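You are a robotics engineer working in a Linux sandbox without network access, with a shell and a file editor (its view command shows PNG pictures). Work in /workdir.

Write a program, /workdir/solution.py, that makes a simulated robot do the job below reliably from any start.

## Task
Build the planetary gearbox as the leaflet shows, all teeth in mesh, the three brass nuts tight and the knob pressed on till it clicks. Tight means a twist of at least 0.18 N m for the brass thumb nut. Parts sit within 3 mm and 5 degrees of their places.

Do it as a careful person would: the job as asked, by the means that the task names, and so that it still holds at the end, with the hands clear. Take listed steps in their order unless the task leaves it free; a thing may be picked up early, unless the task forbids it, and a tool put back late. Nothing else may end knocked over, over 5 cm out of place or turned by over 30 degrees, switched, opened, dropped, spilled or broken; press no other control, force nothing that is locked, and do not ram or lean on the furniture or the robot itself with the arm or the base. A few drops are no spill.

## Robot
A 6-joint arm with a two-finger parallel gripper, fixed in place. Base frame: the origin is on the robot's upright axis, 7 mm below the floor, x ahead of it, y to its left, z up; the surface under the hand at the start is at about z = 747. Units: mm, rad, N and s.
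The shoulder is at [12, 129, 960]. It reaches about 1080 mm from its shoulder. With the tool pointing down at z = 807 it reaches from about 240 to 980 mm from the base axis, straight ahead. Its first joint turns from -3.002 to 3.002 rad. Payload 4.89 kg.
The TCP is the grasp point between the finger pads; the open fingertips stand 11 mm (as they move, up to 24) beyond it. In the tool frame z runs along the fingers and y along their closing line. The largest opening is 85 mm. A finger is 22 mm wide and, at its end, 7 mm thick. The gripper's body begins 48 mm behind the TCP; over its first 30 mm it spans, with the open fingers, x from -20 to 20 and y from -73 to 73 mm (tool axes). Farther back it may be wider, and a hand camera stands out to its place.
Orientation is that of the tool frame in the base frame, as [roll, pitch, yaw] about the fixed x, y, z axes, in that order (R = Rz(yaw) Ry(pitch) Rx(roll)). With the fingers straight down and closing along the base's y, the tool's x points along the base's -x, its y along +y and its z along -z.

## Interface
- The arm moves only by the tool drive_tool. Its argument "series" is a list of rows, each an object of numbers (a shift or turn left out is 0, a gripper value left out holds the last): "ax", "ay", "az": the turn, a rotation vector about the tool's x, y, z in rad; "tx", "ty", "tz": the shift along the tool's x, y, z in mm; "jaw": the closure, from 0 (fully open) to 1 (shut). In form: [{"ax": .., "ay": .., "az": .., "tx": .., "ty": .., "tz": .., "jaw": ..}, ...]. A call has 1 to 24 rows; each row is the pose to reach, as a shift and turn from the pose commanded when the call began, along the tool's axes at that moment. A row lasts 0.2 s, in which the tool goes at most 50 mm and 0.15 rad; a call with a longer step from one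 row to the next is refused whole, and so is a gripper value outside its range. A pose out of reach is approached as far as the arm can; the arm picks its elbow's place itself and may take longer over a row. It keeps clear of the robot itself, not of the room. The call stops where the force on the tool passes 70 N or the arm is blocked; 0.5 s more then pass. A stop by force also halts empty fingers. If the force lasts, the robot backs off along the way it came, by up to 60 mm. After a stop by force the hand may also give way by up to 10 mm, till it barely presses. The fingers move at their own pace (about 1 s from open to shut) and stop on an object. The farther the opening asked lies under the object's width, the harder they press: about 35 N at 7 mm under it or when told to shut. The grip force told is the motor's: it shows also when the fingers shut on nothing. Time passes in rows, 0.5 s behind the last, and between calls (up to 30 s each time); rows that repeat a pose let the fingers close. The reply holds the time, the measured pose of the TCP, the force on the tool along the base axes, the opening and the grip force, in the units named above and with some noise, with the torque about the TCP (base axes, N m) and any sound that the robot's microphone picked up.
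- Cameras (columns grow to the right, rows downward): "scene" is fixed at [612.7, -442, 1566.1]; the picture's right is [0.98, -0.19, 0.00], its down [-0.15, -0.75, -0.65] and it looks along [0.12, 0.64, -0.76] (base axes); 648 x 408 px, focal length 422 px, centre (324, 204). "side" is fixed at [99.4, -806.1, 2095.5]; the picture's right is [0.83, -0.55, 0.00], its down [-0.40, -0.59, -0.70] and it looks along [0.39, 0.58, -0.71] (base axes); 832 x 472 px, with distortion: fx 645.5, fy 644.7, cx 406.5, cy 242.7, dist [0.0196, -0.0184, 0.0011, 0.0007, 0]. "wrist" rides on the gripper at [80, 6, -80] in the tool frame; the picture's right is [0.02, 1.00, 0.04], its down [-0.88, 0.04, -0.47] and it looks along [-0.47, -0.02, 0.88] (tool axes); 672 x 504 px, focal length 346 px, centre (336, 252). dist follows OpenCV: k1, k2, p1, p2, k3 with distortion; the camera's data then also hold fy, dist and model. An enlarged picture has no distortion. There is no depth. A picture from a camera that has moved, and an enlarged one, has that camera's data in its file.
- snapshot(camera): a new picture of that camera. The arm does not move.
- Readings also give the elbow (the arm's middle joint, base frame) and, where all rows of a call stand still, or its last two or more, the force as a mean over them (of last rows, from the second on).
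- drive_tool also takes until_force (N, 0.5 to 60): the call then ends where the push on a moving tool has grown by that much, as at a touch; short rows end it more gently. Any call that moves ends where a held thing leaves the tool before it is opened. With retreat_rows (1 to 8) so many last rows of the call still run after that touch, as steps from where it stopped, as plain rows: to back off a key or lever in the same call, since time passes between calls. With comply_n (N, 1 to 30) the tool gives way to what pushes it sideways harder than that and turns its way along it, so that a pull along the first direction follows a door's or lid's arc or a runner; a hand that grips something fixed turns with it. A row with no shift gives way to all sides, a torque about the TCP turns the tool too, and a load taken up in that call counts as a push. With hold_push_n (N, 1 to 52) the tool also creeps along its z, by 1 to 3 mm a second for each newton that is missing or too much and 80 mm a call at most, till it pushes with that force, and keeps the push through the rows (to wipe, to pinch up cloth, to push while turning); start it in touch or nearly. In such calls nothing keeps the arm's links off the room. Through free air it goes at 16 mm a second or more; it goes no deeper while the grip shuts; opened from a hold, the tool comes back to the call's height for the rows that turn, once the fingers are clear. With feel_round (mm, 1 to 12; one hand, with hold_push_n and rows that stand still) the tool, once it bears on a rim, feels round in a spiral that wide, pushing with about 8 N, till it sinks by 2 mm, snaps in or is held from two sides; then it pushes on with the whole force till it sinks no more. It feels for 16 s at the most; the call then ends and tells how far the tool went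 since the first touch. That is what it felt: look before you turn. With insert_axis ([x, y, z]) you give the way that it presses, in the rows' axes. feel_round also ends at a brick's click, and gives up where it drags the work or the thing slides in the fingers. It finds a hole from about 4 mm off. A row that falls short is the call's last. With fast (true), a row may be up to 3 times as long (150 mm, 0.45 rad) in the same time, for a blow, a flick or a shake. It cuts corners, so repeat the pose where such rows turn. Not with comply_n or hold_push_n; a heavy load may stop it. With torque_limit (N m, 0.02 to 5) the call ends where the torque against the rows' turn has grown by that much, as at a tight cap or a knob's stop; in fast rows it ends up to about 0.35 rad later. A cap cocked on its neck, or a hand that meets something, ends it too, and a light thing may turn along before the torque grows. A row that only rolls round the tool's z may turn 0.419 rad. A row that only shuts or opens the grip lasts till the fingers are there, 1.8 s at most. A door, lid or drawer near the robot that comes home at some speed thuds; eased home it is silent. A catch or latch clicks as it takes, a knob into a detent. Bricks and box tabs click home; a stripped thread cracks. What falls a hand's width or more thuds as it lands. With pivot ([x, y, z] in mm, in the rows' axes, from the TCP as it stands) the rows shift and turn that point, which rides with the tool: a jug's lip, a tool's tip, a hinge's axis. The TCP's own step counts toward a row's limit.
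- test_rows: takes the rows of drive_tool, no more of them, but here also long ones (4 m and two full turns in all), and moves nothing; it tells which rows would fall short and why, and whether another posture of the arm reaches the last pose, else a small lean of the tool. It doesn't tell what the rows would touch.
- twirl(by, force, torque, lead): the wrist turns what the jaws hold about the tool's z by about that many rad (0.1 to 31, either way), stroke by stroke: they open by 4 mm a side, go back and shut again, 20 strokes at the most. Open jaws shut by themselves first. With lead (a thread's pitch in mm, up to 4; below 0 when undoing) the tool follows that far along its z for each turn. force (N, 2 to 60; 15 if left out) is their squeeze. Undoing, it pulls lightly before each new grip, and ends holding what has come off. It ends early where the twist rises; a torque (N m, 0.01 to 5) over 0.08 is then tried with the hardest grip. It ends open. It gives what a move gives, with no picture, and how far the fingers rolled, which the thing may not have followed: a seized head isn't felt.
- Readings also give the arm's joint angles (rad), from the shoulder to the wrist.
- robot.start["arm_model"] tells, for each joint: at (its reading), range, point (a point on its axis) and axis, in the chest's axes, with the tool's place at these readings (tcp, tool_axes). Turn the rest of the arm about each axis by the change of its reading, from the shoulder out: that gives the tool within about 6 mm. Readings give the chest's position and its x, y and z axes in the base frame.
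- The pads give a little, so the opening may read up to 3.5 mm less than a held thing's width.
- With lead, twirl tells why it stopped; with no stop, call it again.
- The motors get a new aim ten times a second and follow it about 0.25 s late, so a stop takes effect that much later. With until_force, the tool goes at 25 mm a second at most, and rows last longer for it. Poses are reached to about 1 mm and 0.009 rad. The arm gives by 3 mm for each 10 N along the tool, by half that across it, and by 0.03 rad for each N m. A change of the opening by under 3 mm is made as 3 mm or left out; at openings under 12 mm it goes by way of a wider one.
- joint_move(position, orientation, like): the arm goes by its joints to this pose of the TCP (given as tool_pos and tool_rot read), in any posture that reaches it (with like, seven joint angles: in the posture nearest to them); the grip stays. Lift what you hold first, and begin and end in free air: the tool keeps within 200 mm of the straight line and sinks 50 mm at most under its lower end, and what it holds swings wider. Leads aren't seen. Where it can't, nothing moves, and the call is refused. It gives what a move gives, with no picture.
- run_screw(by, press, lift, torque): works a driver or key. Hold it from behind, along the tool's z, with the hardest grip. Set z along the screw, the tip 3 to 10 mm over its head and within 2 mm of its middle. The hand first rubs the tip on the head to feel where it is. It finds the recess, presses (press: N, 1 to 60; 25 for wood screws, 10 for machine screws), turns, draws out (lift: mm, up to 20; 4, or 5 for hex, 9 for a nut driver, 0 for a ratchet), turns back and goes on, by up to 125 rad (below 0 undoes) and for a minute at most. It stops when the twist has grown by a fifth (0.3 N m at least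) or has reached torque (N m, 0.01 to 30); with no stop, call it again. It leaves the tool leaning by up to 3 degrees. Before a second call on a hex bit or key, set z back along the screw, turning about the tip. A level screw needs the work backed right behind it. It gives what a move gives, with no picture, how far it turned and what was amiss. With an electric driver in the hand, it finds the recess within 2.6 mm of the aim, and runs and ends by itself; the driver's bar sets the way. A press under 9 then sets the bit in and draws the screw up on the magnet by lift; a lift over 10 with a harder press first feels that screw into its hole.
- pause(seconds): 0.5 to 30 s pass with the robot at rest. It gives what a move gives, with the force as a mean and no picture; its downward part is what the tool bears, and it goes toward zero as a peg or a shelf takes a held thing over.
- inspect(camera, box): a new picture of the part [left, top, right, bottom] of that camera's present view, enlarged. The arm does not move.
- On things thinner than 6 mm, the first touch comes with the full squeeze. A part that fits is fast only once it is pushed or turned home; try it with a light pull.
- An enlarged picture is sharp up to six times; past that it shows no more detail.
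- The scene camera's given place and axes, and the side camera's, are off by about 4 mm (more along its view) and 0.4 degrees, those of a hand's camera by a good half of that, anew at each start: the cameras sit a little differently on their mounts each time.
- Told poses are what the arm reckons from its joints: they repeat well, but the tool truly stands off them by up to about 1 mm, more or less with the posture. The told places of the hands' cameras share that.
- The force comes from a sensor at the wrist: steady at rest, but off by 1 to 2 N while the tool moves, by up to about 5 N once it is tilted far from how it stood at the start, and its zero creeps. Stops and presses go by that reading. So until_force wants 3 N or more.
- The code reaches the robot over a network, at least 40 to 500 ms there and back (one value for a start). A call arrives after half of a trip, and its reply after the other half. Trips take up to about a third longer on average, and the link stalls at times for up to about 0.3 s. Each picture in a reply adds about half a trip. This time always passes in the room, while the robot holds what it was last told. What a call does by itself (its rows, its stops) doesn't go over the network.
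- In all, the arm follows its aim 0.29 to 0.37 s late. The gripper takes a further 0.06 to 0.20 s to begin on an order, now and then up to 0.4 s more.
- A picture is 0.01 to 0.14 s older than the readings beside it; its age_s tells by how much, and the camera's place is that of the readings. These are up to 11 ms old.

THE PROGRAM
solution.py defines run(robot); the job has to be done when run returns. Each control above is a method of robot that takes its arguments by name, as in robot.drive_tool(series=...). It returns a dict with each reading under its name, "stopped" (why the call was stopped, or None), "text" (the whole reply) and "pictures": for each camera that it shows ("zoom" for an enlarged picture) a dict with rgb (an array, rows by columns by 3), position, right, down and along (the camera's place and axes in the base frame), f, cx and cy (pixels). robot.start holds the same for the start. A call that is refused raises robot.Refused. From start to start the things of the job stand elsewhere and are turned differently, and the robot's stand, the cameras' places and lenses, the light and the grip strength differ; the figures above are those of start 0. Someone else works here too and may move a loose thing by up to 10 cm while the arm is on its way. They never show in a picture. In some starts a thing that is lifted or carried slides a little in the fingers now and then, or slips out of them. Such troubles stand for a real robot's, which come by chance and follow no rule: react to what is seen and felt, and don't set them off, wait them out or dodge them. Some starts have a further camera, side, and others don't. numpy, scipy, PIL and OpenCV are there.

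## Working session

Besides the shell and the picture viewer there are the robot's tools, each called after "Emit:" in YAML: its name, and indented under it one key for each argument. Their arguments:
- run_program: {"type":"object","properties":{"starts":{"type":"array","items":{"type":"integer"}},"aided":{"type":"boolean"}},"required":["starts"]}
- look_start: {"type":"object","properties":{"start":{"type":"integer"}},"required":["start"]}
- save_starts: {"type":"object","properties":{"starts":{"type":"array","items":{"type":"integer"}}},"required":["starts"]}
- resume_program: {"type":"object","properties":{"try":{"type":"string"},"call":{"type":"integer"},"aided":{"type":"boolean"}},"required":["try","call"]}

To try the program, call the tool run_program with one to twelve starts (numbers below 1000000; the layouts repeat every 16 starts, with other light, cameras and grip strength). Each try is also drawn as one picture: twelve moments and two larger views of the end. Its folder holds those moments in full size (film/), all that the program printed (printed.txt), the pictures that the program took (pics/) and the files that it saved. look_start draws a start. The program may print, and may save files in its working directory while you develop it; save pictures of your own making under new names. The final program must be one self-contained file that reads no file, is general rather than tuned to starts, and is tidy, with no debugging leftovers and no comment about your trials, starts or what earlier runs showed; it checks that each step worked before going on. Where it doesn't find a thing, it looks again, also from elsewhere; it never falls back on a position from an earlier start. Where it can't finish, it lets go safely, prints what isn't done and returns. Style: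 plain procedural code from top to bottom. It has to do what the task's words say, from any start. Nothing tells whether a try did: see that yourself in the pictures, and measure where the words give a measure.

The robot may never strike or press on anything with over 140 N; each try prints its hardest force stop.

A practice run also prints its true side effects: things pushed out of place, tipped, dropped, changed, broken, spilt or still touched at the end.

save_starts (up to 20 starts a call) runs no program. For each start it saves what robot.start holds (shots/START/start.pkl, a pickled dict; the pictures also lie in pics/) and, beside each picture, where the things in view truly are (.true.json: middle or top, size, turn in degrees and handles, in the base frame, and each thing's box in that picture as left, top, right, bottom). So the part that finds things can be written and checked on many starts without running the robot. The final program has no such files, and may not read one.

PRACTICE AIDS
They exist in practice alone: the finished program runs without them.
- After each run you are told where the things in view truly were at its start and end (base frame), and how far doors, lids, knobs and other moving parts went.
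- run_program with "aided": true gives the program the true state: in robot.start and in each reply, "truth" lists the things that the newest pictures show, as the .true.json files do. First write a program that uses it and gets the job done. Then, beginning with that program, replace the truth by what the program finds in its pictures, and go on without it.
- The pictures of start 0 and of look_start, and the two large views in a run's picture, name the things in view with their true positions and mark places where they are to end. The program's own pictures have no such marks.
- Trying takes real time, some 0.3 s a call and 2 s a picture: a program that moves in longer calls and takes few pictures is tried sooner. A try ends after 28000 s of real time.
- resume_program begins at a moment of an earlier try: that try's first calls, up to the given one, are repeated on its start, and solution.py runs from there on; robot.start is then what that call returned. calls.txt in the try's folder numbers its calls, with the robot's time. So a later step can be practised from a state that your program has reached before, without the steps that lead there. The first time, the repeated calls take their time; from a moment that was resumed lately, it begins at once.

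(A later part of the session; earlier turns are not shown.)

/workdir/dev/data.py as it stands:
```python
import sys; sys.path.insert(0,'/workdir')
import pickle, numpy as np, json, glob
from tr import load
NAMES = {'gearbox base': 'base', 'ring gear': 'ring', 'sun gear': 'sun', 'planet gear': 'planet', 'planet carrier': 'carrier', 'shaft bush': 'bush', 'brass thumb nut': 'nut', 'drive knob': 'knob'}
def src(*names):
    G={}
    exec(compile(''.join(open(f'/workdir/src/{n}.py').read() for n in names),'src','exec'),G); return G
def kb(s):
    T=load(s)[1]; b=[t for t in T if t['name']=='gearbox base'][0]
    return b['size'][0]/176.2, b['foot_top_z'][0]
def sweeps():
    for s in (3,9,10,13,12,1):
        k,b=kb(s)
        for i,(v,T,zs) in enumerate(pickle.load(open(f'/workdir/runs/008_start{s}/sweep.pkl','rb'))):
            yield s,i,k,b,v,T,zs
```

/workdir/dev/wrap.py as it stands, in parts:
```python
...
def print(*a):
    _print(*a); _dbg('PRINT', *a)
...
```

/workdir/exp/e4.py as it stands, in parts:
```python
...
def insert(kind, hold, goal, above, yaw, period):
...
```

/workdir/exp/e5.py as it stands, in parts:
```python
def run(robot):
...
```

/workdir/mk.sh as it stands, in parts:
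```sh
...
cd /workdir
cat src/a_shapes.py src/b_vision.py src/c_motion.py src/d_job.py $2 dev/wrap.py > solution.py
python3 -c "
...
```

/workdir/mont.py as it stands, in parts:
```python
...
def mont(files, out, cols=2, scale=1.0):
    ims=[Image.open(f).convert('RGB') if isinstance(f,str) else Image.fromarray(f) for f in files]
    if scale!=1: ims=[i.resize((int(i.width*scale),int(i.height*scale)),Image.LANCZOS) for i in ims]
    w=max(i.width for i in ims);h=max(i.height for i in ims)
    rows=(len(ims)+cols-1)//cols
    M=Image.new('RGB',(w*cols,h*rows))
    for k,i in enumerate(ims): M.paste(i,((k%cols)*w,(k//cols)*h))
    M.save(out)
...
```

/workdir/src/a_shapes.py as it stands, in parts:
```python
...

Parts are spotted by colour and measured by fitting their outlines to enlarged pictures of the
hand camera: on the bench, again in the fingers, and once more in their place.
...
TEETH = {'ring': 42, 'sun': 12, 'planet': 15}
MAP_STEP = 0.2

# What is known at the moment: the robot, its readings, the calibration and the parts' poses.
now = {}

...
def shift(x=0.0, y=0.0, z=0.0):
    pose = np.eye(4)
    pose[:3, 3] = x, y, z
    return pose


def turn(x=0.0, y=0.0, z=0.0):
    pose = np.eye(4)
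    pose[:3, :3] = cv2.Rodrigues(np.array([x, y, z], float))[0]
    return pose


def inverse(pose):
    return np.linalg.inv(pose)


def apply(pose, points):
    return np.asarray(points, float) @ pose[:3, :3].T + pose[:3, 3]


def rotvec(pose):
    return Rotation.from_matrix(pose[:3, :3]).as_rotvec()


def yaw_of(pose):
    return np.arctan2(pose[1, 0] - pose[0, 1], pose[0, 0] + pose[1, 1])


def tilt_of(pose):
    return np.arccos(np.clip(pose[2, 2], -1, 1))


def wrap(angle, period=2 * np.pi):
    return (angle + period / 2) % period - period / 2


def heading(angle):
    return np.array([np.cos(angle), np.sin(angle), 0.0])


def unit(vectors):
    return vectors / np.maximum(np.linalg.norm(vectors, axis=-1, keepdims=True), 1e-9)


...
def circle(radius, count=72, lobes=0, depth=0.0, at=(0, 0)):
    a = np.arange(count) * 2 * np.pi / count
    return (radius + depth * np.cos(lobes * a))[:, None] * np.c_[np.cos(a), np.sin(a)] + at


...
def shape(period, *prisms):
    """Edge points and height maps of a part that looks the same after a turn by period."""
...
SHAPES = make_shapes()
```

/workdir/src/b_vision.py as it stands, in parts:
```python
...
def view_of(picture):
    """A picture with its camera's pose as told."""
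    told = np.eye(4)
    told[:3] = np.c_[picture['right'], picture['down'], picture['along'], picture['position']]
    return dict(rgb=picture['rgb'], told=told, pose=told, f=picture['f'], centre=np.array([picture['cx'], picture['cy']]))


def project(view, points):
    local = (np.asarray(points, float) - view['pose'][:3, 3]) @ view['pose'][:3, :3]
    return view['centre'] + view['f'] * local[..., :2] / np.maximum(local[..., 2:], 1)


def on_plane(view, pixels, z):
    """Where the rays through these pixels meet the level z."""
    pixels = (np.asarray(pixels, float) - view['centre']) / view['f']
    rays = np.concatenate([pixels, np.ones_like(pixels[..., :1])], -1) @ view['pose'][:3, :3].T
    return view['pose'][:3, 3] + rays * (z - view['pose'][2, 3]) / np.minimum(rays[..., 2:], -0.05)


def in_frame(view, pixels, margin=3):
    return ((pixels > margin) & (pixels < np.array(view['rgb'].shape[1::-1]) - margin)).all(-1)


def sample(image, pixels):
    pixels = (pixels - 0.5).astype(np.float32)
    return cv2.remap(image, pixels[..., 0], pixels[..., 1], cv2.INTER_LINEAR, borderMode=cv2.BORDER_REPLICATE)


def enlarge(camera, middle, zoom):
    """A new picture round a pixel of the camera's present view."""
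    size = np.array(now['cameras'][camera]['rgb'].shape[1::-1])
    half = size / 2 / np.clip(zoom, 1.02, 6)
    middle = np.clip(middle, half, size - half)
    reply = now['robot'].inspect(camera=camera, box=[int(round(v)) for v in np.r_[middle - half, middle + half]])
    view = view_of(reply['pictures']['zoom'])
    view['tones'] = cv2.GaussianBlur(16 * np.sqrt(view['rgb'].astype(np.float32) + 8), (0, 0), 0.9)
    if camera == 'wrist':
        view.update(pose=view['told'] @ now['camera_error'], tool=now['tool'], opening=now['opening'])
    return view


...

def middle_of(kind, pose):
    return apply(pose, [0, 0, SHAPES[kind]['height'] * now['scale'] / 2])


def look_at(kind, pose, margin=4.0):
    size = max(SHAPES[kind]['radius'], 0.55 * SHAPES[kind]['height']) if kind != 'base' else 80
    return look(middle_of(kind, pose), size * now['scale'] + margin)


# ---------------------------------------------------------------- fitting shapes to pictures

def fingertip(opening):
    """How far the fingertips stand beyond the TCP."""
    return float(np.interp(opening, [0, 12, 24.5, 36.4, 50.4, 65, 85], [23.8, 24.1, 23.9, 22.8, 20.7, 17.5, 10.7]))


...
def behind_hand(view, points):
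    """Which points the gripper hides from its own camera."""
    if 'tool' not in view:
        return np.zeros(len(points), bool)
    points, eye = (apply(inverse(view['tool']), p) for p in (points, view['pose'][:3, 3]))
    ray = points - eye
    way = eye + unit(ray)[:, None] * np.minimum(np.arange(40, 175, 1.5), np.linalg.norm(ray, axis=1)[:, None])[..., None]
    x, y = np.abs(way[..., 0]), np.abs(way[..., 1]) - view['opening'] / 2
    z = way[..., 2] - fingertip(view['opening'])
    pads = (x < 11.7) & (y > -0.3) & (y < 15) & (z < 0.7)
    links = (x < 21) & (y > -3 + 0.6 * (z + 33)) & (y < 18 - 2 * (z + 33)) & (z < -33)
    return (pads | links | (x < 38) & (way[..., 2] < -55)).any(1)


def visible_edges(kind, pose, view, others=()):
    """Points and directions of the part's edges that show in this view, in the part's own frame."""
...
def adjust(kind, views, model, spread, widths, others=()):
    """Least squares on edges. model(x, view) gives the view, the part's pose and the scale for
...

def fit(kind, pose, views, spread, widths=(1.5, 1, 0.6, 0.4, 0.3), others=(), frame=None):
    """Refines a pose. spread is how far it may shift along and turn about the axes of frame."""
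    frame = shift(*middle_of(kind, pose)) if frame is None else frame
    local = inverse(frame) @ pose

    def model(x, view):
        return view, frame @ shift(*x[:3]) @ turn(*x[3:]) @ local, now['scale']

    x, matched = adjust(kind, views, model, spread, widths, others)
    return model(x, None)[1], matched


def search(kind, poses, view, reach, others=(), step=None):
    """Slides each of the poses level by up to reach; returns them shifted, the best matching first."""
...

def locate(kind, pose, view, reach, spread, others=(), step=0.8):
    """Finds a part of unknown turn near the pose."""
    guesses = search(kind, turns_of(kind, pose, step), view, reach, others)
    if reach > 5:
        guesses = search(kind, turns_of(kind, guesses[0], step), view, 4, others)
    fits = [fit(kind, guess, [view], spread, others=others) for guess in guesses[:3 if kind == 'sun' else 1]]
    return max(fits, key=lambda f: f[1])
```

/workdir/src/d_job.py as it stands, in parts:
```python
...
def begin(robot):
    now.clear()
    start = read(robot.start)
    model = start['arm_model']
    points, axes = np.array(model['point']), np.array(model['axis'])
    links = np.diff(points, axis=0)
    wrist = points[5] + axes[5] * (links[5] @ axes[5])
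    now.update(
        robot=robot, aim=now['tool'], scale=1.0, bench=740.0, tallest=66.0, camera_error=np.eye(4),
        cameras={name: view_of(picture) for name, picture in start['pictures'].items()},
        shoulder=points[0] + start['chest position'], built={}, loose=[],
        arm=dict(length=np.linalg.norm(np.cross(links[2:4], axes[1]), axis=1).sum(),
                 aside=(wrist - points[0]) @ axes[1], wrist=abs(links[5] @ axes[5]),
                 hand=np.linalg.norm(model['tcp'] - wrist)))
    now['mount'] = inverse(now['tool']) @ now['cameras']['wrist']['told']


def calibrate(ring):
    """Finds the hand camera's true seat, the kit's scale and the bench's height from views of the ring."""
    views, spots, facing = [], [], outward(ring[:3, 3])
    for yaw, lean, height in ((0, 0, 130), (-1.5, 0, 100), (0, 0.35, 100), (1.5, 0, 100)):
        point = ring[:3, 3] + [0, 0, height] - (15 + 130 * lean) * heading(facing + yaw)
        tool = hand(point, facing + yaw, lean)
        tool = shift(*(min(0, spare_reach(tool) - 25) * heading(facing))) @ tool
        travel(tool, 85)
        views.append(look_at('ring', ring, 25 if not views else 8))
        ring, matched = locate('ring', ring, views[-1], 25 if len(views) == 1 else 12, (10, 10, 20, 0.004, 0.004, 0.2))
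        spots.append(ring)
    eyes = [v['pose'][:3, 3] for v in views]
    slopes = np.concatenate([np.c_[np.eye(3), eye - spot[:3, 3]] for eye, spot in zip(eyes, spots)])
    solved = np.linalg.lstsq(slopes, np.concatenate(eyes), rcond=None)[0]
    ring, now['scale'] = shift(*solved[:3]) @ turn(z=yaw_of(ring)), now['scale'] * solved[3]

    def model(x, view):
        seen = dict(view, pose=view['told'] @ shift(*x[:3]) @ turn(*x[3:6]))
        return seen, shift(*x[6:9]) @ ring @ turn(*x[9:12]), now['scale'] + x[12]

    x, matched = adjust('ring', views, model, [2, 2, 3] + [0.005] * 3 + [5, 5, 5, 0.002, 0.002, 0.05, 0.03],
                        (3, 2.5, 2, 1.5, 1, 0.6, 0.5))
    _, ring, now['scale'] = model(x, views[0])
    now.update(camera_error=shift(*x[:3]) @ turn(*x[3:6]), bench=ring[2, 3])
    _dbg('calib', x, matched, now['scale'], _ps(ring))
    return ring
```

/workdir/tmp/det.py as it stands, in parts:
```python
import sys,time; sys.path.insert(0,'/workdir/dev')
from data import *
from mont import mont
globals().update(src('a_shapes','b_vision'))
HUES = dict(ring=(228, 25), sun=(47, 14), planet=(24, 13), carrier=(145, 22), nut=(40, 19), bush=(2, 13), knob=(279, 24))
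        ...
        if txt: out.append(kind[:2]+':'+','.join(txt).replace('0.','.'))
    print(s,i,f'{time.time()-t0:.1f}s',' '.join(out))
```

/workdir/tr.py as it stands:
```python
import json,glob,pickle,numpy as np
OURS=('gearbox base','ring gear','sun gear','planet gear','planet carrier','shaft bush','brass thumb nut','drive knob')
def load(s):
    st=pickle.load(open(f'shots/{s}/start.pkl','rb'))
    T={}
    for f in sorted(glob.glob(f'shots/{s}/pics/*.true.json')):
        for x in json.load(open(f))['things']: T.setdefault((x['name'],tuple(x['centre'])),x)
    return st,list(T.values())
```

```bash
cd /workdir && mkdir -p old && cp src/*.py old/ && rm src/d_job.py && cat > src/c_motion.py <<'EOF'


# ---------------------------------------------------------------- moving the arm

DOWN = np.diag([-1.0, 1.0, -1.0, 1.0])


def hand(point, yaw, lean=0.0):
    """Tool pose, fingers down and leaning toward yaw; the camera looks toward yaw too."""
    return shift(*point) @ turn(z=yaw) @ turn(y=-lean) @ DOWN


def hand_yaw(tool):
    return yaw_of(tool @ DOWN)


def outward(point):
    """The direction from the arm's upright axis to the point."""
    x, y = np.asarray(point)[:2] - now['shoulder'][:2]
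    return np.arctan2(y, x)


def swivel(tool):
    """How far the hand is turned from facing away from the robot."""
    return abs(wrap(hand_yaw(tool) - outward(tool[:3, 3])))


def spare_reach(tool):
    """How much farther the arm could stretch at this tool pose."""
    arm = now['arm']
    wrist = apply(tool, [0, 0, -arm['hand']]) - now['shoulder']
    pan = np.arctan2(wrist[1], wrist[0]) - np.arcsin(min(1, arm['aside'] / np.hypot(*wrist[:2])))
    aside = heading(pan + np.pi / 2)
    return arm['length'] - np.linalg.norm(wrist - arm['aside'] * aside - arm['wrist'] * unit(np.cross(tool[:3, 2], aside)))


def within_reach(tool, spare=8.0):
    """The tool pose, drawn toward the robot as far as need be."""
    for _ in range(4):
        tool = shift(*(min(0, spare_reach(tool) - spare) * heading(outward(tool[:3, 3])))) @ tool
    return tool


def camera_body():
    return apply(now['mount'], [0, 0, -12])


def lowest(tool, opening, held=None):
    """Height of the lowest point of the hand, its camera and what it holds."""
    tip = fingertip(opening)
    corners = [(x * half, y * (opening / 2 + thick), tip - up)
               for half, thick, up in ((11, 7, 0), (20, 20, 37)) for x in (-1, 1) for y in (-1, 1)]
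    heights = [apply(tool, corners)[:, 2].min(), apply(tool, camera_body())[2] - 24]
    return min(heights + [points_of([(held[0], tool @ held[1])])[:, 2].min()] if held else heights)


def gaps(tool, opening, points):
    """Roughly how far each point is from the hand."""
    local = apply(inverse(tool), points)
    x, y, up = np.abs(local[:, 0]), np.abs(local[:, 1]) - opening / 2, fingertip(opening) - local[:, 2]
    fingers = np.max([x - np.interp(up, [33, 39], [11, 20]), -up, np.interp(up, [37, 70], [0, -opening]) - y,
                      y - np.interp(up, [3, 7, 33, 70], [7, 13.5, 13.5, 58 - opening / 3])], axis=0)
    body = np.maximum(np.hypot(local[:, 0], local[:, 1]) - 45, local[:, 2] + 60)
    return np.min([fingers, body, np.linalg.norm(local - camera_body(), axis=1) - 24], axis=0)


def read(reply):
    """Takes in the readings of a reply."""
    tool = shift(*reply['tool_pos'])
    tool[:3, :3] = Rotation.from_euler('xyz', reply['tool_rot']).as_matrix()
    now.update(tool=tool, opening=reply['opening'])
    if any(word in line for line in reply['text'].split('\n') if 'heard' in line for word in ('snap', 'click')):
        now['clicked'] = True
    if now['opening'] < 3 or 'left the tool' in reply['text']:
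        now['held'] = None
    return reply


def drive(poses, opening=None, **options):
    """Takes the tool through the poses, one a row. Returns why it was stopped, or None."""
    for first in range(0, len(poses), 24):
        rows = []
        for pose in poses[first:first + 24]:
            step = inverse(now['aim']) @ pose
            rows.append(dict(zip(('tx', 'ty', 'tz', 'ax', 'ay', 'az'), np.r_[step[:3, 3], rotvec(step)].tolist())))
        if opening is not None:
            rows[0]['jaw'] = float(np.clip(1 - opening / 85, 0, 1))
        reply = read(now['robot'].drive_tool(series=rows, **options))
        astray = np.linalg.norm((now['tool'] - pose)[:3, 3]) > 3
        now['aim'] = now['tool'] if reply['stopped'] or astray or 'hold_push_n' in options else pose
        if reply['stopped']:
            return reply['stopped']
    return None


def line(start, end, step):
    """Poses from start to end; the wrist turns the way that keeps it off its stops."""
    yaws = [outward(p[:3, 3]) + wrap(hand_yaw(p) - outward(p[:3, 3])) for p in (start, end)]
    leans = [rotvec(p @ DOWN @ turn(z=-yaw)) for p, yaw in zip((start, end), yaws)]
    a, b = (np.r_[p[:3, 3], lean, yaw] for p, lean, yaw in zip((start, end), leans, yaws))
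    count = int(max(np.linalg.norm((b - a)[:3]) / step, np.linalg.norm((b - a)[3:]) / 0.12)) + 1
    return [shift(*v[:3]) @ turn(*v[3:6]) @ turn(z=v[6]) @ DOWN for v in np.linspace(a, b, count + 1)[1:]]


def go(end, step=15.0, rest=1, opening=None, **options):
    """Goes straight to a pose and rests there for so many rows."""
    return drive(line(now['aim'], end, step) + [end] * rest, opening, **options)


def at_height(tool, z):
    return shift(z=z - tool[2, 3]) @ tool


def safe_height(tool):
    """The height of the TCP at which hand and load pass over all parts of the kit."""
    tops = [pose[2, 3] + SHAPES[kind]['height'] * now['scale'] for kind, pose in now['built'].values()]
    return max(tops + [now['bench'] + 64]) + 10 + tool[2, 3] - lowest(tool, 10, now['held'])


def travel(end, opening=None):
    """Goes up, across over everything on the bench, and down."""
    start = now['aim']
    z = max(start[2, 3], end[2, 3], safe_height(start), safe_height(end))
    step = 28 if now['held'] else 42
    up = line(start, within_reach(at_height(start, z)), step) if z > start[2, 3] + 1 else [start]
    across = line(up[-1], within_reach(at_height(end, z)), step)
    down = line(across[-1], end, step)
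    if opening is not None and start[2, 3] < safe_height(start) - 1:
        return drive(up) or drive(across + down + [end], opening)
    return drive(up + across + down + [end], opening)


def hover(point, height=0.0, swivelled=0.0, opening=85):
    """Takes the hand over a point for a look at it, leaning where it is far away."""
    for lean in np.arange(0, 0.61, 0.05):
        tool = hand(point, outward(point) + swivelled, lean)
        rise = max(safe_height(tool), now['bench'] + height) - point[2]
        tool = tool @ shift(z=-rise / np.cos(lean))
        if spare_reach(tool) > 15:
            break
    travel(within_reach(tool), opening)


def settle(tool, point=(0, 0, 24), within=0.25):
    """Brings a point of the tool level with where the pose puts it. The arm ignores very small
    steps, so each try swings out a little and back."""
    for _ in range(7):
        error = tool[:3, :3].T @ (apply(now['tool'], point) - apply(tool, point))
        wrong = (np.abs(error) > within) * [1, 1, 0]
        if not wrong.any():
            return
        now['aim'] = now['aim'] @ shift(*(wrong * error * np.where(np.abs(error) > 0.6, 0.8, 0.5)))
        if drive([tool @ shift(*(wrong * np.sign(error) * -2.5)), tool, tool]):
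            return


def set_fingers(opening):
    drive([now['aim']] * 2, opening)


def let_go():
    """Opens just enough to free the part, and rises clear."""
    now['held'] = None
    set_fingers(now['opening'] + 5)
    withdraw()


def withdraw():
    if now['aim'][2, 3] < safe_height(now['aim']):
        go(within_reach(at_height(now['aim'], safe_height(now['aim'])), 3), step=20, rest=0)
EOF
cat > src/d_find.py <<'EOF'


# ---------------------------------------------------------------- finding the parts

COUNTS = {'base': 1, 'ring': 1, 'carrier': 1, 'knob': 1, 'bush': 1, 'planet': 3, 'sun': 1, 'nut': 3}
# Hue in degrees, and how far it may be off.
HUES = {'ring': (228, 25), 'sun': (47, 15), 'planet': (24, 14), 'carrier': (145, 25), 'nut': (41, 22),
        'bush': (1, 15), 'knob': (279, 25)}
# The tilts, in degrees, at which a part can come to rest when it has fallen over.
TUMBLES = {'sun': (112,), 'planet': (90, 145, 180), 'nut': (48, 90, 180), 'bush': (52, 90, 180), 'knob': (61, 90, 180)}
# How far a fit may shift a part along x, y, z and turn it about them.
LYING = (5, 5, 0.7, 0.004, 0.004, 0.2)
FREE = (3, 3, 1.5, 0.15, 0.15, 0.2)
PLAN_STEP, PLAN_LEVEL = 1.5, 15
MATCH = 0.55


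def coloured(kind, rgb):
    """Which pixels have the colour of this kind of part."""
    hue, depth, light = cv2.split(cv2.cvtColor(rgb.astype(np.float32), cv2.COLOR_RGB2HSV))
    if kind == 'base':
        return (depth < 0.25) & (light > 90)
    return (np.abs(wrap(hue - HUES[kind][0], 360)) < HUES[kind][1]) & (depth > 0.28) & (light > 30)


def round_mean(image, outer, inner=0.0):
    """The mean over a disc or a ring round each pixel."""
    distance = np.hypot(*np.mgrid[-int(outer):int(outer) + 1, -int(outer):int(outer) + 1])
    kernel = (distance >= inner) & (distance <= outer)
    return cv2.filter2D(image.astype(np.float32), -1, (kernel / kernel.sum()).astype(np.float32))


def plan_of(view):
    """The picture as a plan of the bench, with how much each place stands out and how its edges run."""
    x, y = np.meshgrid(*[np.arange(-320, 320) * PLAN_STEP] * 2)
    points = on_plane(view, view['centre'] * [1, 0.7], now['bench'] + PLAN_LEVEL) + np.dstack([x, y, 0 * x])
    pixels = project(view, points)
    rgb = sample(view['rgb'], pixels)
    hidden = behind_hand(view, points[4::8, 4::8].reshape(-1, 3)).reshape(80, 80)
    ground = cv2.resize(cv2.medianBlur(np.ascontiguousarray(rgb[::4, ::4]), 19), rgb.shape[:2])
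    tones = np.log(cv2.GaussianBlur(rgb.astype(np.float32), (0, 0), 0.7) + 25)
    dx, dy = cv2.Sobel(tones, -1, 1, 0) / 8, cv2.Sobel(tones, -1, 0, 1) / 8
    grain = np.dstack([m.sum(2) for m in (dx * dx + dy * dy, dx * dx - dy * dy, 2 * dx * dy)])
    return dict(points=points, rgb=rgb, shown=in_frame(view, pixels) & ~hidden.repeat(8, 0).repeat(8, 1),
                odd=np.minimum(np.linalg.norm(tones - np.log(ground + np.float32(25)), axis=2) / 0.7, 1),
                grain=grain / (grain[..., :1] + 0.01))


def spots(kind, plan):
    """Places in the plan where a part of this kind may lie, the likeliest first."""
    radius = SHAPES[kind]['radius'] * now['scale'] / PLAN_STEP
    colour = coloured(kind, plan['rgb']) & plan['shown']
    if kind == 'ring':
        score = round_mean(colour, 1.02 * radius, 0.78 * radius) - round_mean(colour, 0.65 * radius)
    elif kind == 'base':
        score = round_mean(colour, 0.7 * radius) - round_mean(colour, 0.95 * radius, 0.72 * radius) - 0.25
    elif kind == 'carrier':
        score = round_mean(colour, radius) + 0.6 * round_mean(colour, 0.45 * radius, 0.2 * radius)
    else:
        grain = round_mean(plan['grain'], 1.15 * radius)
        curved = grain[..., 0] - np.hypot(grain[..., 1], grain[..., 2])
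        alone = round_mean(plan['odd'], radius) - round_mean(plan['odd'], 1.8 * radius, 1.2 * radius)
        score = cv2.GaussianBlur(round_mean(colour, 0.85 * radius) ** 2 * (curved + 0.6 * alone), (0, 0), radius / 4)
    peaks = (score == cv2.dilate(score, np.ones((2 * int(radius) + 1,) * 2))) & (score > 0.4)
    found = []
    for point in plan['points'][peaks][np.argsort(-score[peaks])]:
        if all(apart(point, other) > radius * PLAN_STEP for other in found):
            found.append(point)
    return found


def things():
    return list(now['built'].values()) + now['loose']


def beside(point, distance=130):
    return [thing for thing in things() if apart(thing[1][:3, 3], point) < distance]


def missing():
    kinds = [kind for kind, _ in things()]
    return [kind for kind, count in COUNTS.items() if kinds.count(kind) < count]


def resting(kind, point, tilt=0.0, yaw=0.0):
    """The pose of a part that lies on the bench with its middle over the point."""
    pose = turn(z=yaw) @ turn(y=tilt)
    return shift(*(point - middle_of(kind, pose))[:2], now['bench'] - points_of([(kind, pose)])[:, 2].min()) @ pose


def looks_right(kind, pose, view):
    """Whether the fitted part has its colour, and a bush is not some other kit's thumb nut."""
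    if kind == 'base':
        return True
    points = apply(pose, visible_edges(kind, pose, view, beside(pose[:3, 3]))[0] * now['scale'])
    pixels = project(view, points + unit(middle_of(kind, pose) - points) * 1.5)
    if len(points) < 30 or coloured(kind, sample(view['rgb'], pixels[None])).mean() < 0.35:
        return False
    return kind != 'bush' or locate('nut', pose, view, 3, LYING)[1] < fit(kind, pose, [view], LYING, (0.3,))[1]


def recognise(kind, point, tumbled):
    """Takes a close look at a spot. Returns the pose of the part if one of this kind lies there."""
    view = look(point, SHAPES[kind]['radius'] + 25)
    sight, others = project(view, point), beside(point)
    guess = resting(kind, on_plane(view, sight, now['bench'] + (4 if kind == 'carrier' else PLAN_LEVEL)))
    pose, matched = locate(kind, guess, view, 18, LYING, others, step=2.5 if kind == 'base' else 0.8)
    fits = [(pose, matched + 0.08)]
    if 0.3 < matched < 0.8 and kind != 'base':
        fits.append(fit(kind, pose, [view], FREE, (3, 2, 1.5, 1, 0.6, 0.4, 0.3), others))
    for tilt in np.radians(TUMBLES.get(kind, ())) if tumbled else ():
        count = 1 if tilt > 3 else 72 if kind == 'sun' else 36
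        guesses = [resting(kind, point, tilt, yaw) for yaw in np.arange(count) * 2 * np.pi / count]
        for guess in search(kind, guesses, view, 18, others)[:2]:
            fits.append(locate(kind, guess, view, 18 if count == 1 else 3, FREE, others))
    pose, matched = max(fits, key=lambda f: f[1])
    return pose if matched > MATCH + 0.05 and looks_right(kind, pose, view) else None


def viewpoints(near):
    """Moves the hand from one view of the bench to the next: first by the place near, if there is
    one, then all over. Tells for each whether to expect parts that have fallen over."""
    if near is not None:
        for height, swivelled, opening in ((170, 0, 85), (330, 0, 85), (200, 0.9, 85), (200, -0.9, 85)):
            hover(near, height, swivelled, opening)
            yield True
    for lap, (pans, radii) in enumerate((((0.05, -0.5, -0.55, 0.05, 0.65, 0.55), (560, 500, 790, 790, 790, 500)),
                                         ((0.85, 0.35, -0.25, -0.8, -0.3, 0.4), (660, 700, 700, 660, 400, 400)))):
        for pan, radius in zip(pans, radii):
            point = now['shoulder'] * [1, 1, 0] + radius * heading(pan) + [0, 0, now['bench'] + 350]
            travel(hand(point, pan, 0.1 if radius > 600 else 0), 85 * lap)
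            yield lap > 0 or near is not None


def find_missing(near=None):
    """Looks round till every part of the kit is accounted for."""
    for tumbled in viewpoints(near):
        plan = plan_of(whole_view())
        for kind in missing():
            places = [point for point in spots(kind, plan) if not any(
                apart(point, pose[:3, 3]) < SHAPES[other]['radius'] + 4 for other, pose in now['loose'] if other in TUMBLES)]
            for point in places[:2 + COUNTS[kind]]:
                pose = recognise(kind, point, tumbled) if kind in missing() else None
                if pose is not None and not any(other == kind for other, _ in beside(pose[:3, 3], 12)):
                    now['loose'].append((kind, pose))
        if not missing():
            return


def calibrate(ring):
    """Finds the hand camera's true seat, the kit's scale and the bench's height from views of the ring."""
    views, rings, facing = [], [], outward(ring[:3, 3])
    for yaw, lean, height in ((0, 0, 140), (-1.5, 0, 105), (0, 0.35, 105), (1.5, 0, 105)):
        point = ring[:3, 3] + [0, 0, height] - (15 + 130 * lean) * heading(facing + yaw)
        travel(within_reach(hand(point, facing + yaw, lean), 25), 85)
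        views.append(look_at('ring', ring, 8 if views else 25))
        ring, matched = locate('ring', ring, views[-1], 25, (10, 10, 20, 0.004, 0.004, 0.2), widths=(6, 5, 4, 3, 2))
        ring, matched = locate('ring', ring, views[-1], 4, (10, 10, 20, 0.01, 0.01, 0.2))
        if matched < MATCH:
            return False
        rings.append(ring)
    eyes = [v['pose'][:3, 3] for v in views]
    slopes = np.concatenate([np.c_[np.eye(3), eye - pose[:3, 3]] for eye, pose in zip(eyes, rings)])
    solved = np.linalg.lstsq(slopes, np.concatenate(eyes), rcond=None)[0]
    ring, scale = shift(*solved[:3]) @ turn(z=yaw_of(ring)), now['scale'] * solved[3]

    def model(x, view):
        seen = dict(view, pose=view['told'] @ shift(*x[:3]) @ turn(*x[3:6]))
        return seen, shift(*x[6:9]) @ ring @ turn(*x[9:12]), scale + x[12]

    now['scale'] = float(np.clip(scale, 0.8, 1.2))
    x, matched = adjust('ring', views, model, [2.5, 2.5, 3.5] + [0.005] * 3 + [5, 5, 5, 0.002, 0.002, 0.05, 0.03],
                        (3, 2.5, 2, 1.5, 1, 0.6, 0.5))
    _, ring, scale = model(x, views[0])
    if matched < 0.7:
        now['scale'] = 1.0
        return False
    now.update(camera_error=shift(*x[:3]) @ turn(*x[3:6]), bench=ring[2, 3], scale=scale, loose=[('ring', ring)])
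    return True


def move_work(base):
    """Takes note of a new pose of the base, with all that is built on it."""
    base = shift(*base[:3, 3]) @ turn(z=yaw_of(base))
    change = base @ inverse(now.get('base', base))
    now['built'] = {step: (kind, change @ pose) for step, (kind, pose) in now['built'].items()}
    now['base'], now['built']['base'] = base, ('base', base)


def measure_base():
    """Measures the base from three sides, looking for it first if it isn't known."""
    near = now['built'].pop('base')[1][:3, 3] if 'base' in now['built'] else None
    for _ in range(3):
        if 'base' in missing():
            find_missing(near)
        if 'base' in missing():
            return False
        move_work(next(pose for kind, pose in now['loose'] if kind == 'base'))
        now['loose'] = [thing for thing in now['loose'] if thing[0] != 'base']
        base, near, views = now['base'], now['base'][:3, 3], []
        parts = [thing for thing in now['built'].values() if thing[0] != 'base']
        for swivelled in (1.1, -1.1, 0):
            hover(near, 105, swivelled)
            views += [look_at('base', base, 15), look(apply(base, [0, 0, 35]), 50)]
        quarters = [fit('base', base @ turn(z=k * np.pi / 2), views, LYING, others=parts) for k in range(1 if parts else 4)]
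        base, matched = max(quarters, key=lambda f: f[1])
        if min(fit('base', base, [view], LYING, (0.5,), parts)[1] for view in views[::2]) > 0.45:
            move_work(base)
            return True
        del now['built']['base']
    return False


def get_bearings(robot):
    """Takes in the robot's build, calibrates the hand camera and finds the whole kit."""
    now.clear()
    start = read(robot.start)
    model = start['arm_model']
    points, axes = np.array(model['point']), np.array(model['axis'])
    links = np.diff(points, axis=0)
    wrist = points[5] + axes[5] * (links[5] @ axes[5])
    camera = view_of(start['pictures']['wrist'])
    now.update(
        robot=robot, aim=now['tool'], camera=camera, mount=inverse(now['tool']) @ camera['told'], camera_error=np.eye(4),
        scale=1.0, bench=NOMINAL_BENCH, built={}, loose=[], held=None, clicked=False,
        shoulder=points[0] + start['chest position'],
        arm=dict(length=np.linalg.norm(np.cross(links[2:4], axes[1]), axis=1).sum(), aside=(wrist - points[0]) @ axes[1],
                 wrist=abs(links[5] @ axes[5]), hand=np.linalg.norm(model['tcp'] - wrist)))
    for _ in viewpoints(None):
        for _ in range(3):
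            places = spots('ring', plan_of(whole_view()))
            if not places:
                break
            if calibrate(resting('ring', places[0])):
                find_missing()
                now['sites'] = [pose[:3, 3] for _, pose in now['loose']]
                return measure_base()
            hover(places[0], 300)
    return False
EOF
python3 - <<'EOF'
import re
p='/workdir/src/a_shapes.py'; s=open(p).read()
s=s.replace("MAP_STEP = 0.2\n","MAP_STEP = 0.2\n# A first guess for the height of the bench, used only till it is measured.\nNOMINAL_BENCH = 742.0\n")
s=s.replace('''def unit(vectors):''','''def apart(a, b):
    return np.hypot(a[0] - b[0], a[1] - b[1])


def unit(vectors):''')
s+='''

def middle_of(kind, pose):
    return apply(pose, [0, 0, SHAPES[kind]['height'] * now['scale'] / 2])


def points_of(parts):
    """Points all over the edges of these parts, each given as (kind, pose)."""
    clouds = [apply(pose, SHAPES[kind]['edges'][::2, :3] * now['scale']) for kind, pose in parts]
    return np.concatenate(clouds + [np.empty((0, 3))])
'''
open(p,'w').write(s)
p='/workdir/src/b_vision.py'; s=open(p).read()
a=s.index('def enlarge'); b=s.index('def look_at')
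s=s[:a]+'''def from_hand(picture):
    view = view_of(picture)
    return dict(view, pose=view['told'] @ now['camera_error'], tool=now['tool'], opening=now['opening'],
                tones=cv2.GaussianBlur(16 * np.sqrt(view['rgb'].astype(np.float32) + 8), (0, 0), 0.9))


def whole_view():
    return from_hand(now['robot'].snapshot(camera='wrist')['pictures']['wrist'])


def look(point, half):
    """An enlarged picture that shows half mm to each side of the point."""
    whole = dict(now['camera'], pose=now['tool'] @ now['mount'] @ now['camera_error'])
    size = np.array(whole['rgb'].shape[1::-1])
    zoom = size[1] * apply(inverse(whole['pose']), point)[2] / (2 * half * whole['f'])
    corner = size / 2 / np.clip(zoom, 1.02, 6)
    middle = np.clip(project(whole, point), corner, size - corner)
    box = [int(round(v)) for v in np.r_[middle - corner, middle + corner]]
    return from_hand(now['robot'].inspect(camera='wrist', box=box)['pictures']['zoom'])


'''+s[b:]
s=s.replace('''    if 'tool' not in view:
        return np.zeros(len(points), bool)
''','')
s=s.replace("def locate(kind, pose, view, reach, spread, others=(), step=0.8):","def locate(kind, pose, view, reach, spread, others=(), step=0.8, widths=WIDTHS):")
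s=s.replace("fit(kind, guess, [view], spread, others=others)","fit(kind, guess, [view], spread, widths, others)")
s=s.replace("widths=(1.5, 1, 0.6, 0.4, 0.3)","widths=WIDTHS")
s=s.replace("def fingertip(opening):","# How far, in mm, each round of a fit looks for an edge.\nWIDTHS = (1.5, 1, 0.6, 0.4, 0.3)\n\n\ndef fingertip(opening):")
open(p,'w').write(s)
EOF
cat > tmp/rec.py <<'EOF'
import sys,time; sys.path.insert(0,'/workdir/dev')
from data import *
G=src('a_shapes','b_vision','c_motion','d_find'); globals().update(G)
rng=np.random.default_rng(0)
_loc=G['locate']; L=[]
def loc(*a,**k):
    r=_loc(*a,**k); L.append(f"{a[0][0]}{np.degrees(tilt_of(r[0])):.0f}:{r[1]:.2f}"); return r
G['locate']=loc
for s,i,k,b,v,T,zs in sweeps():
    if s not in (9,13,12): continue
    now.update(scale=k,bench=b,built={},loose=[])
    for t,z in zs:
        kind=NAMES.get(t['name'],'bush' if 'nut' in t['name'] else None)
        if not kind: continue
        z['tones']=cv2.GaussianBlur(16 * np.sqrt(z['rgb'].astype(np.float32) + 8), (0, 0), 0.9)
        G['look']=lambda *a: z
        t0=time.time(); L.clear()
        p=recognise(kind,on_plane(z,project(z,np.r_[t['centre'][:2],b+12]),b+15)+np.r_[rng.normal(0,3,2),0],True)
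        print(s,t['name'],f'{time.time()-t0:.1f}s',None if p is None else ((p[:2,3]-t['centre'][:2]).round().tolist(),round(np.degrees(tilt_of(p)))),' '.join(L).replace('0.','.'))
EOF
python3 tmp/rec.py
```

```text
9 gearbox base 3.2s ([6.0, -2.0], 0) b0:.88
9 sun gear 1.4s ([5.0, -2.0], 0) s0:.76 s113:.19 s115:.34
9 planet gear 1.2s ([3.0, -3.0], 0) p0:.82 p89:.30 p88:.29 p143:.27 p143:.25 p178:.44
9 brass thumb nut 0.7s ([3.0, -2.0], 0) n0:.81 n59:.71 n59:.71 n92:.27 n92:.21 n179:.58
9 planet carrier 1.1s ([-2.0, -9.0], 0) c0:.88
9 brass thumb nut 0.7s ([4.0, -1.0], 7) n0:.41 n42:.64 n42:.65 n90:.34 n90:.22 n173:.56
9 drive knob 1.4s ([6.0, -4.0], 0) k0:.91 k60:.29 k62:.23 k89:.26 k89:.22 k179:.42
9 red thumb nut 0.6s None b0:.26 b54:.29 b53:.26 b84:.29 b90:.25 b176:.25
9 red thumb nut 0.6s None b0:.28 b49:.26 b51:.34 b90:.32 b90:.25 b176:.23
9 planet gear 1.3s ([6.0, 0.0], 0) p0:.83 p89:.27 p90:.28 p143:.26 p141:.31 p177:.42
9 shaft bush 0.7s ([4.0, -2.0], 0) b0:.79 b55:.41 b55:.40 b81:.52 b81:.52 b179:.53 n0:.32
9 brass thumb nut 0.8s ([6.0, 1.0], 0) n0:.76 n52:.32 n48:.25 n93:.19 n92:.23 n179:.57
9 planet gear 1.3s ([2.0, 4.0], 0) p0:.80 p92:.23 p90:.27 p142:.36 p143:.31 p176:.42
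9 ring gear 0.3s ([3.0, 2.0], 0) r0:.93
13 planet gear 1.3s ([0.0, -1.0], 0) p0:.74 p89:.39 p89:.28 p147:.32 p147:.35 p180:.78
13 planet gear 1.3s ([-0.0, -0.0], 0) p0:.81 p88:.26 p90:.20 p147:.27 p148:.30 p180:.80
13 planet carrier 1.4s ([-9.0, 4.0], 0) c0:.91
13 brass thumb nut 0.8s ([1.0, 0.0], 0) n0:.71 n49:.33 n48:.26 n96:.53 n88:.35 n178:.44
13 drive knob 1.4s ([-1.0, -1.0], 0) k0:.82 k59:.32 k58:.30 k88:.23 k91:.21 k178:.28
13 red thumb nut 0.3s ([4.0, -4.0], 178) b0:.11 b53:.17 b52:.17 b88:.16 b87:.14 b178:.73 n178:.71
13 red thumb nut 0.5s None b0:.21 b50:.25 b53:.24 b90:.19 b89:.21 b174:.26
13 brass thumb nut 0.8s ([-1.0, 1.0], 0) n0:.64 n49:.31 n45:.29 n91:.25 n87:.60 n179:.30
13 ring gear 0.3s ([-1.0, -1.0], 0) r0:.88
13 planet gear 1.2s ([1.0, -1.0], 0) p0:.83 p89:.29 p89:.24 p145:.27 p147:.22 p180:.78
13 brass thumb nut 0.7s ([-1.0, -2.0], 1) n0:.74 n35:.64 n35:.64 n91:.21 n90:.24 n177:.47
13 gearbox base 3.0s None b0:.40
13 sun gear 1.3s ([-1.0, -2.0], 0) s0:.82 s113:.20 s111:.24
13 shaft bush 0.6s ([-1.0, -1.0], 1) b0:.68 b50:.27 b56:.37 b89:.30 b91:.28 b175:.50 n1:.31
12 gearbox base 2.7s ([-0.0, -2.0], 0) b0:.92
12 sun gear 1.4s ([-2.0, -2.0], 0) s0:.79 s113:.28 s114:.16
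12 planet carrier 1.1s ([7.0, 4.0], 0) c0:.86
12 brass thumb nut 0.7s ([-2.0, -1.0], 2) n0:.51 n46:.58 n46:.57 n90:.23 n90:.28 n178:.60
12 brass thumb nut 0.7s ([-3.0, -2.0], 0) n0:.84 n43:.39 n43:.36 n79:.58 n79:.58 n180:.55
12 shaft bush 0.6s ([-1.0, -1.0], 0) b0:.91 b56:.45 b58:.43 b87:.28 b87:.31 b180:.61 n0:.30
12 red thumb nut 0.6s None b0:.22 b50:.28 b47:.29 b90:.32 b85:.31 b176:.27
12 red thumb nut 0.6s None b0:.22 b55:.32 b54:.35 b90:.24 b91:.33 b175:.23
12 ring gear 0.3s ([1.0, -1.0], 0) r0:.94
12 planet gear 1.3s ([-3.0, -3.0], 0) p0:.84 p88:.34 p90:.24 p145:.28 p143:.22 p178:.50
12 planet gear 1.2s ([-1.0, -4.0], 0) p0:.84 p89:.26 p91:.33 p145:.29 p142:.24 p178:.43
12 brass thumb nut 0.7s ([-1.0, -1.0], 1) n0:.63 n49:.54 n49:.51 n86:.27 n93:.18 n179:.58
12 planet gear 1.2s ([-1.0, -1.0], 0) p0:.93 p89:.21 p89:.29 p148:.30 p145:.29 p177:.39
12 drive knob 1.3s ([-1.0, -2.0], 0) k0:.74 k60:.43 k61:.41 k88:.21 k90:.24 k178:.36
```

```bash
cd /workdir && cat > dev/draw.py <<'EOF'
import cv2, numpy as np
def draw(G, view, parts, others=(), col=(0,255,255)):
    im=view['rgb'].copy()
    for kind,pose in parts:
        pts,_=G['visible_edges'](kind,pose,view,others)
        for u,v in G['project'](view,G['apply'](pose,pts*G['now']['scale'])): cv2.circle(im,(int(u),int(v)),0,col,-1)
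    return im
def tones(z): z['tones']=cv2.GaussianBlur(16 * np.sqrt(z['rgb'].astype(np.float32) + 8), (0, 0), 0.9); return z
EOF
cat > tmp/rec2.py <<'EOF'
import sys,time; sys.path.insert(0,'/workdir/dev')
from data import *; from draw import *; from mont import mont
G=src('a_shapes','b_vision','c_motion','d_find'); globals().update(G)
ims=[]
for s,i,k,b,v,T,zs in sweeps():
    now.update(scale=k,bench=b,built={},loose=[])
    for t,z in zs:
        if t['name']!='gearbox base': continue
        tones(z)
        p,m=locate('base',resting('base',np.array(t['centre'])),z,18,LYING,step=2.5)
        print(s,m,p[:3,3].round(1),t['centre'],b,np.degrees(yaw_of(p)).round(),t['yaw']); ims.append(draw(G,z,[('base',p)],col=(255,0,0)))
mont(ims,'tmp/m.png',3,.7)
EOF
python3 tmp/rec2.py
```

```text
3 0.917818877265681 [632.6 153.8 738.9] [631.0, 152.0, 767.0] 740.0 -88.0 -178.0
9 0.8747308035305789 [816.9  14.8 728.5] [811.0, 17.0, 761.0] 732.0 4.0 -85.0
10 0.8665962669921785 [770.  118.4 734.9] [768.0, 119.0, 768.0] 737.0 -6.0 -96.0
13 0.47801081046551286 [735.1 170.6 733.8] [733.0, 172.0, 764.0] 735.0 -118.0 152.0
12 0.9159296737263187 [847.9  61.9 735.5] [848.0, 64.0, 771.0] 740.0 -66.0 -156.0
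1 0.7741618192849241 [811.6 226.7 743.3] [812.0, 226.0, 777.0] 745.0 101.0 11.0
```

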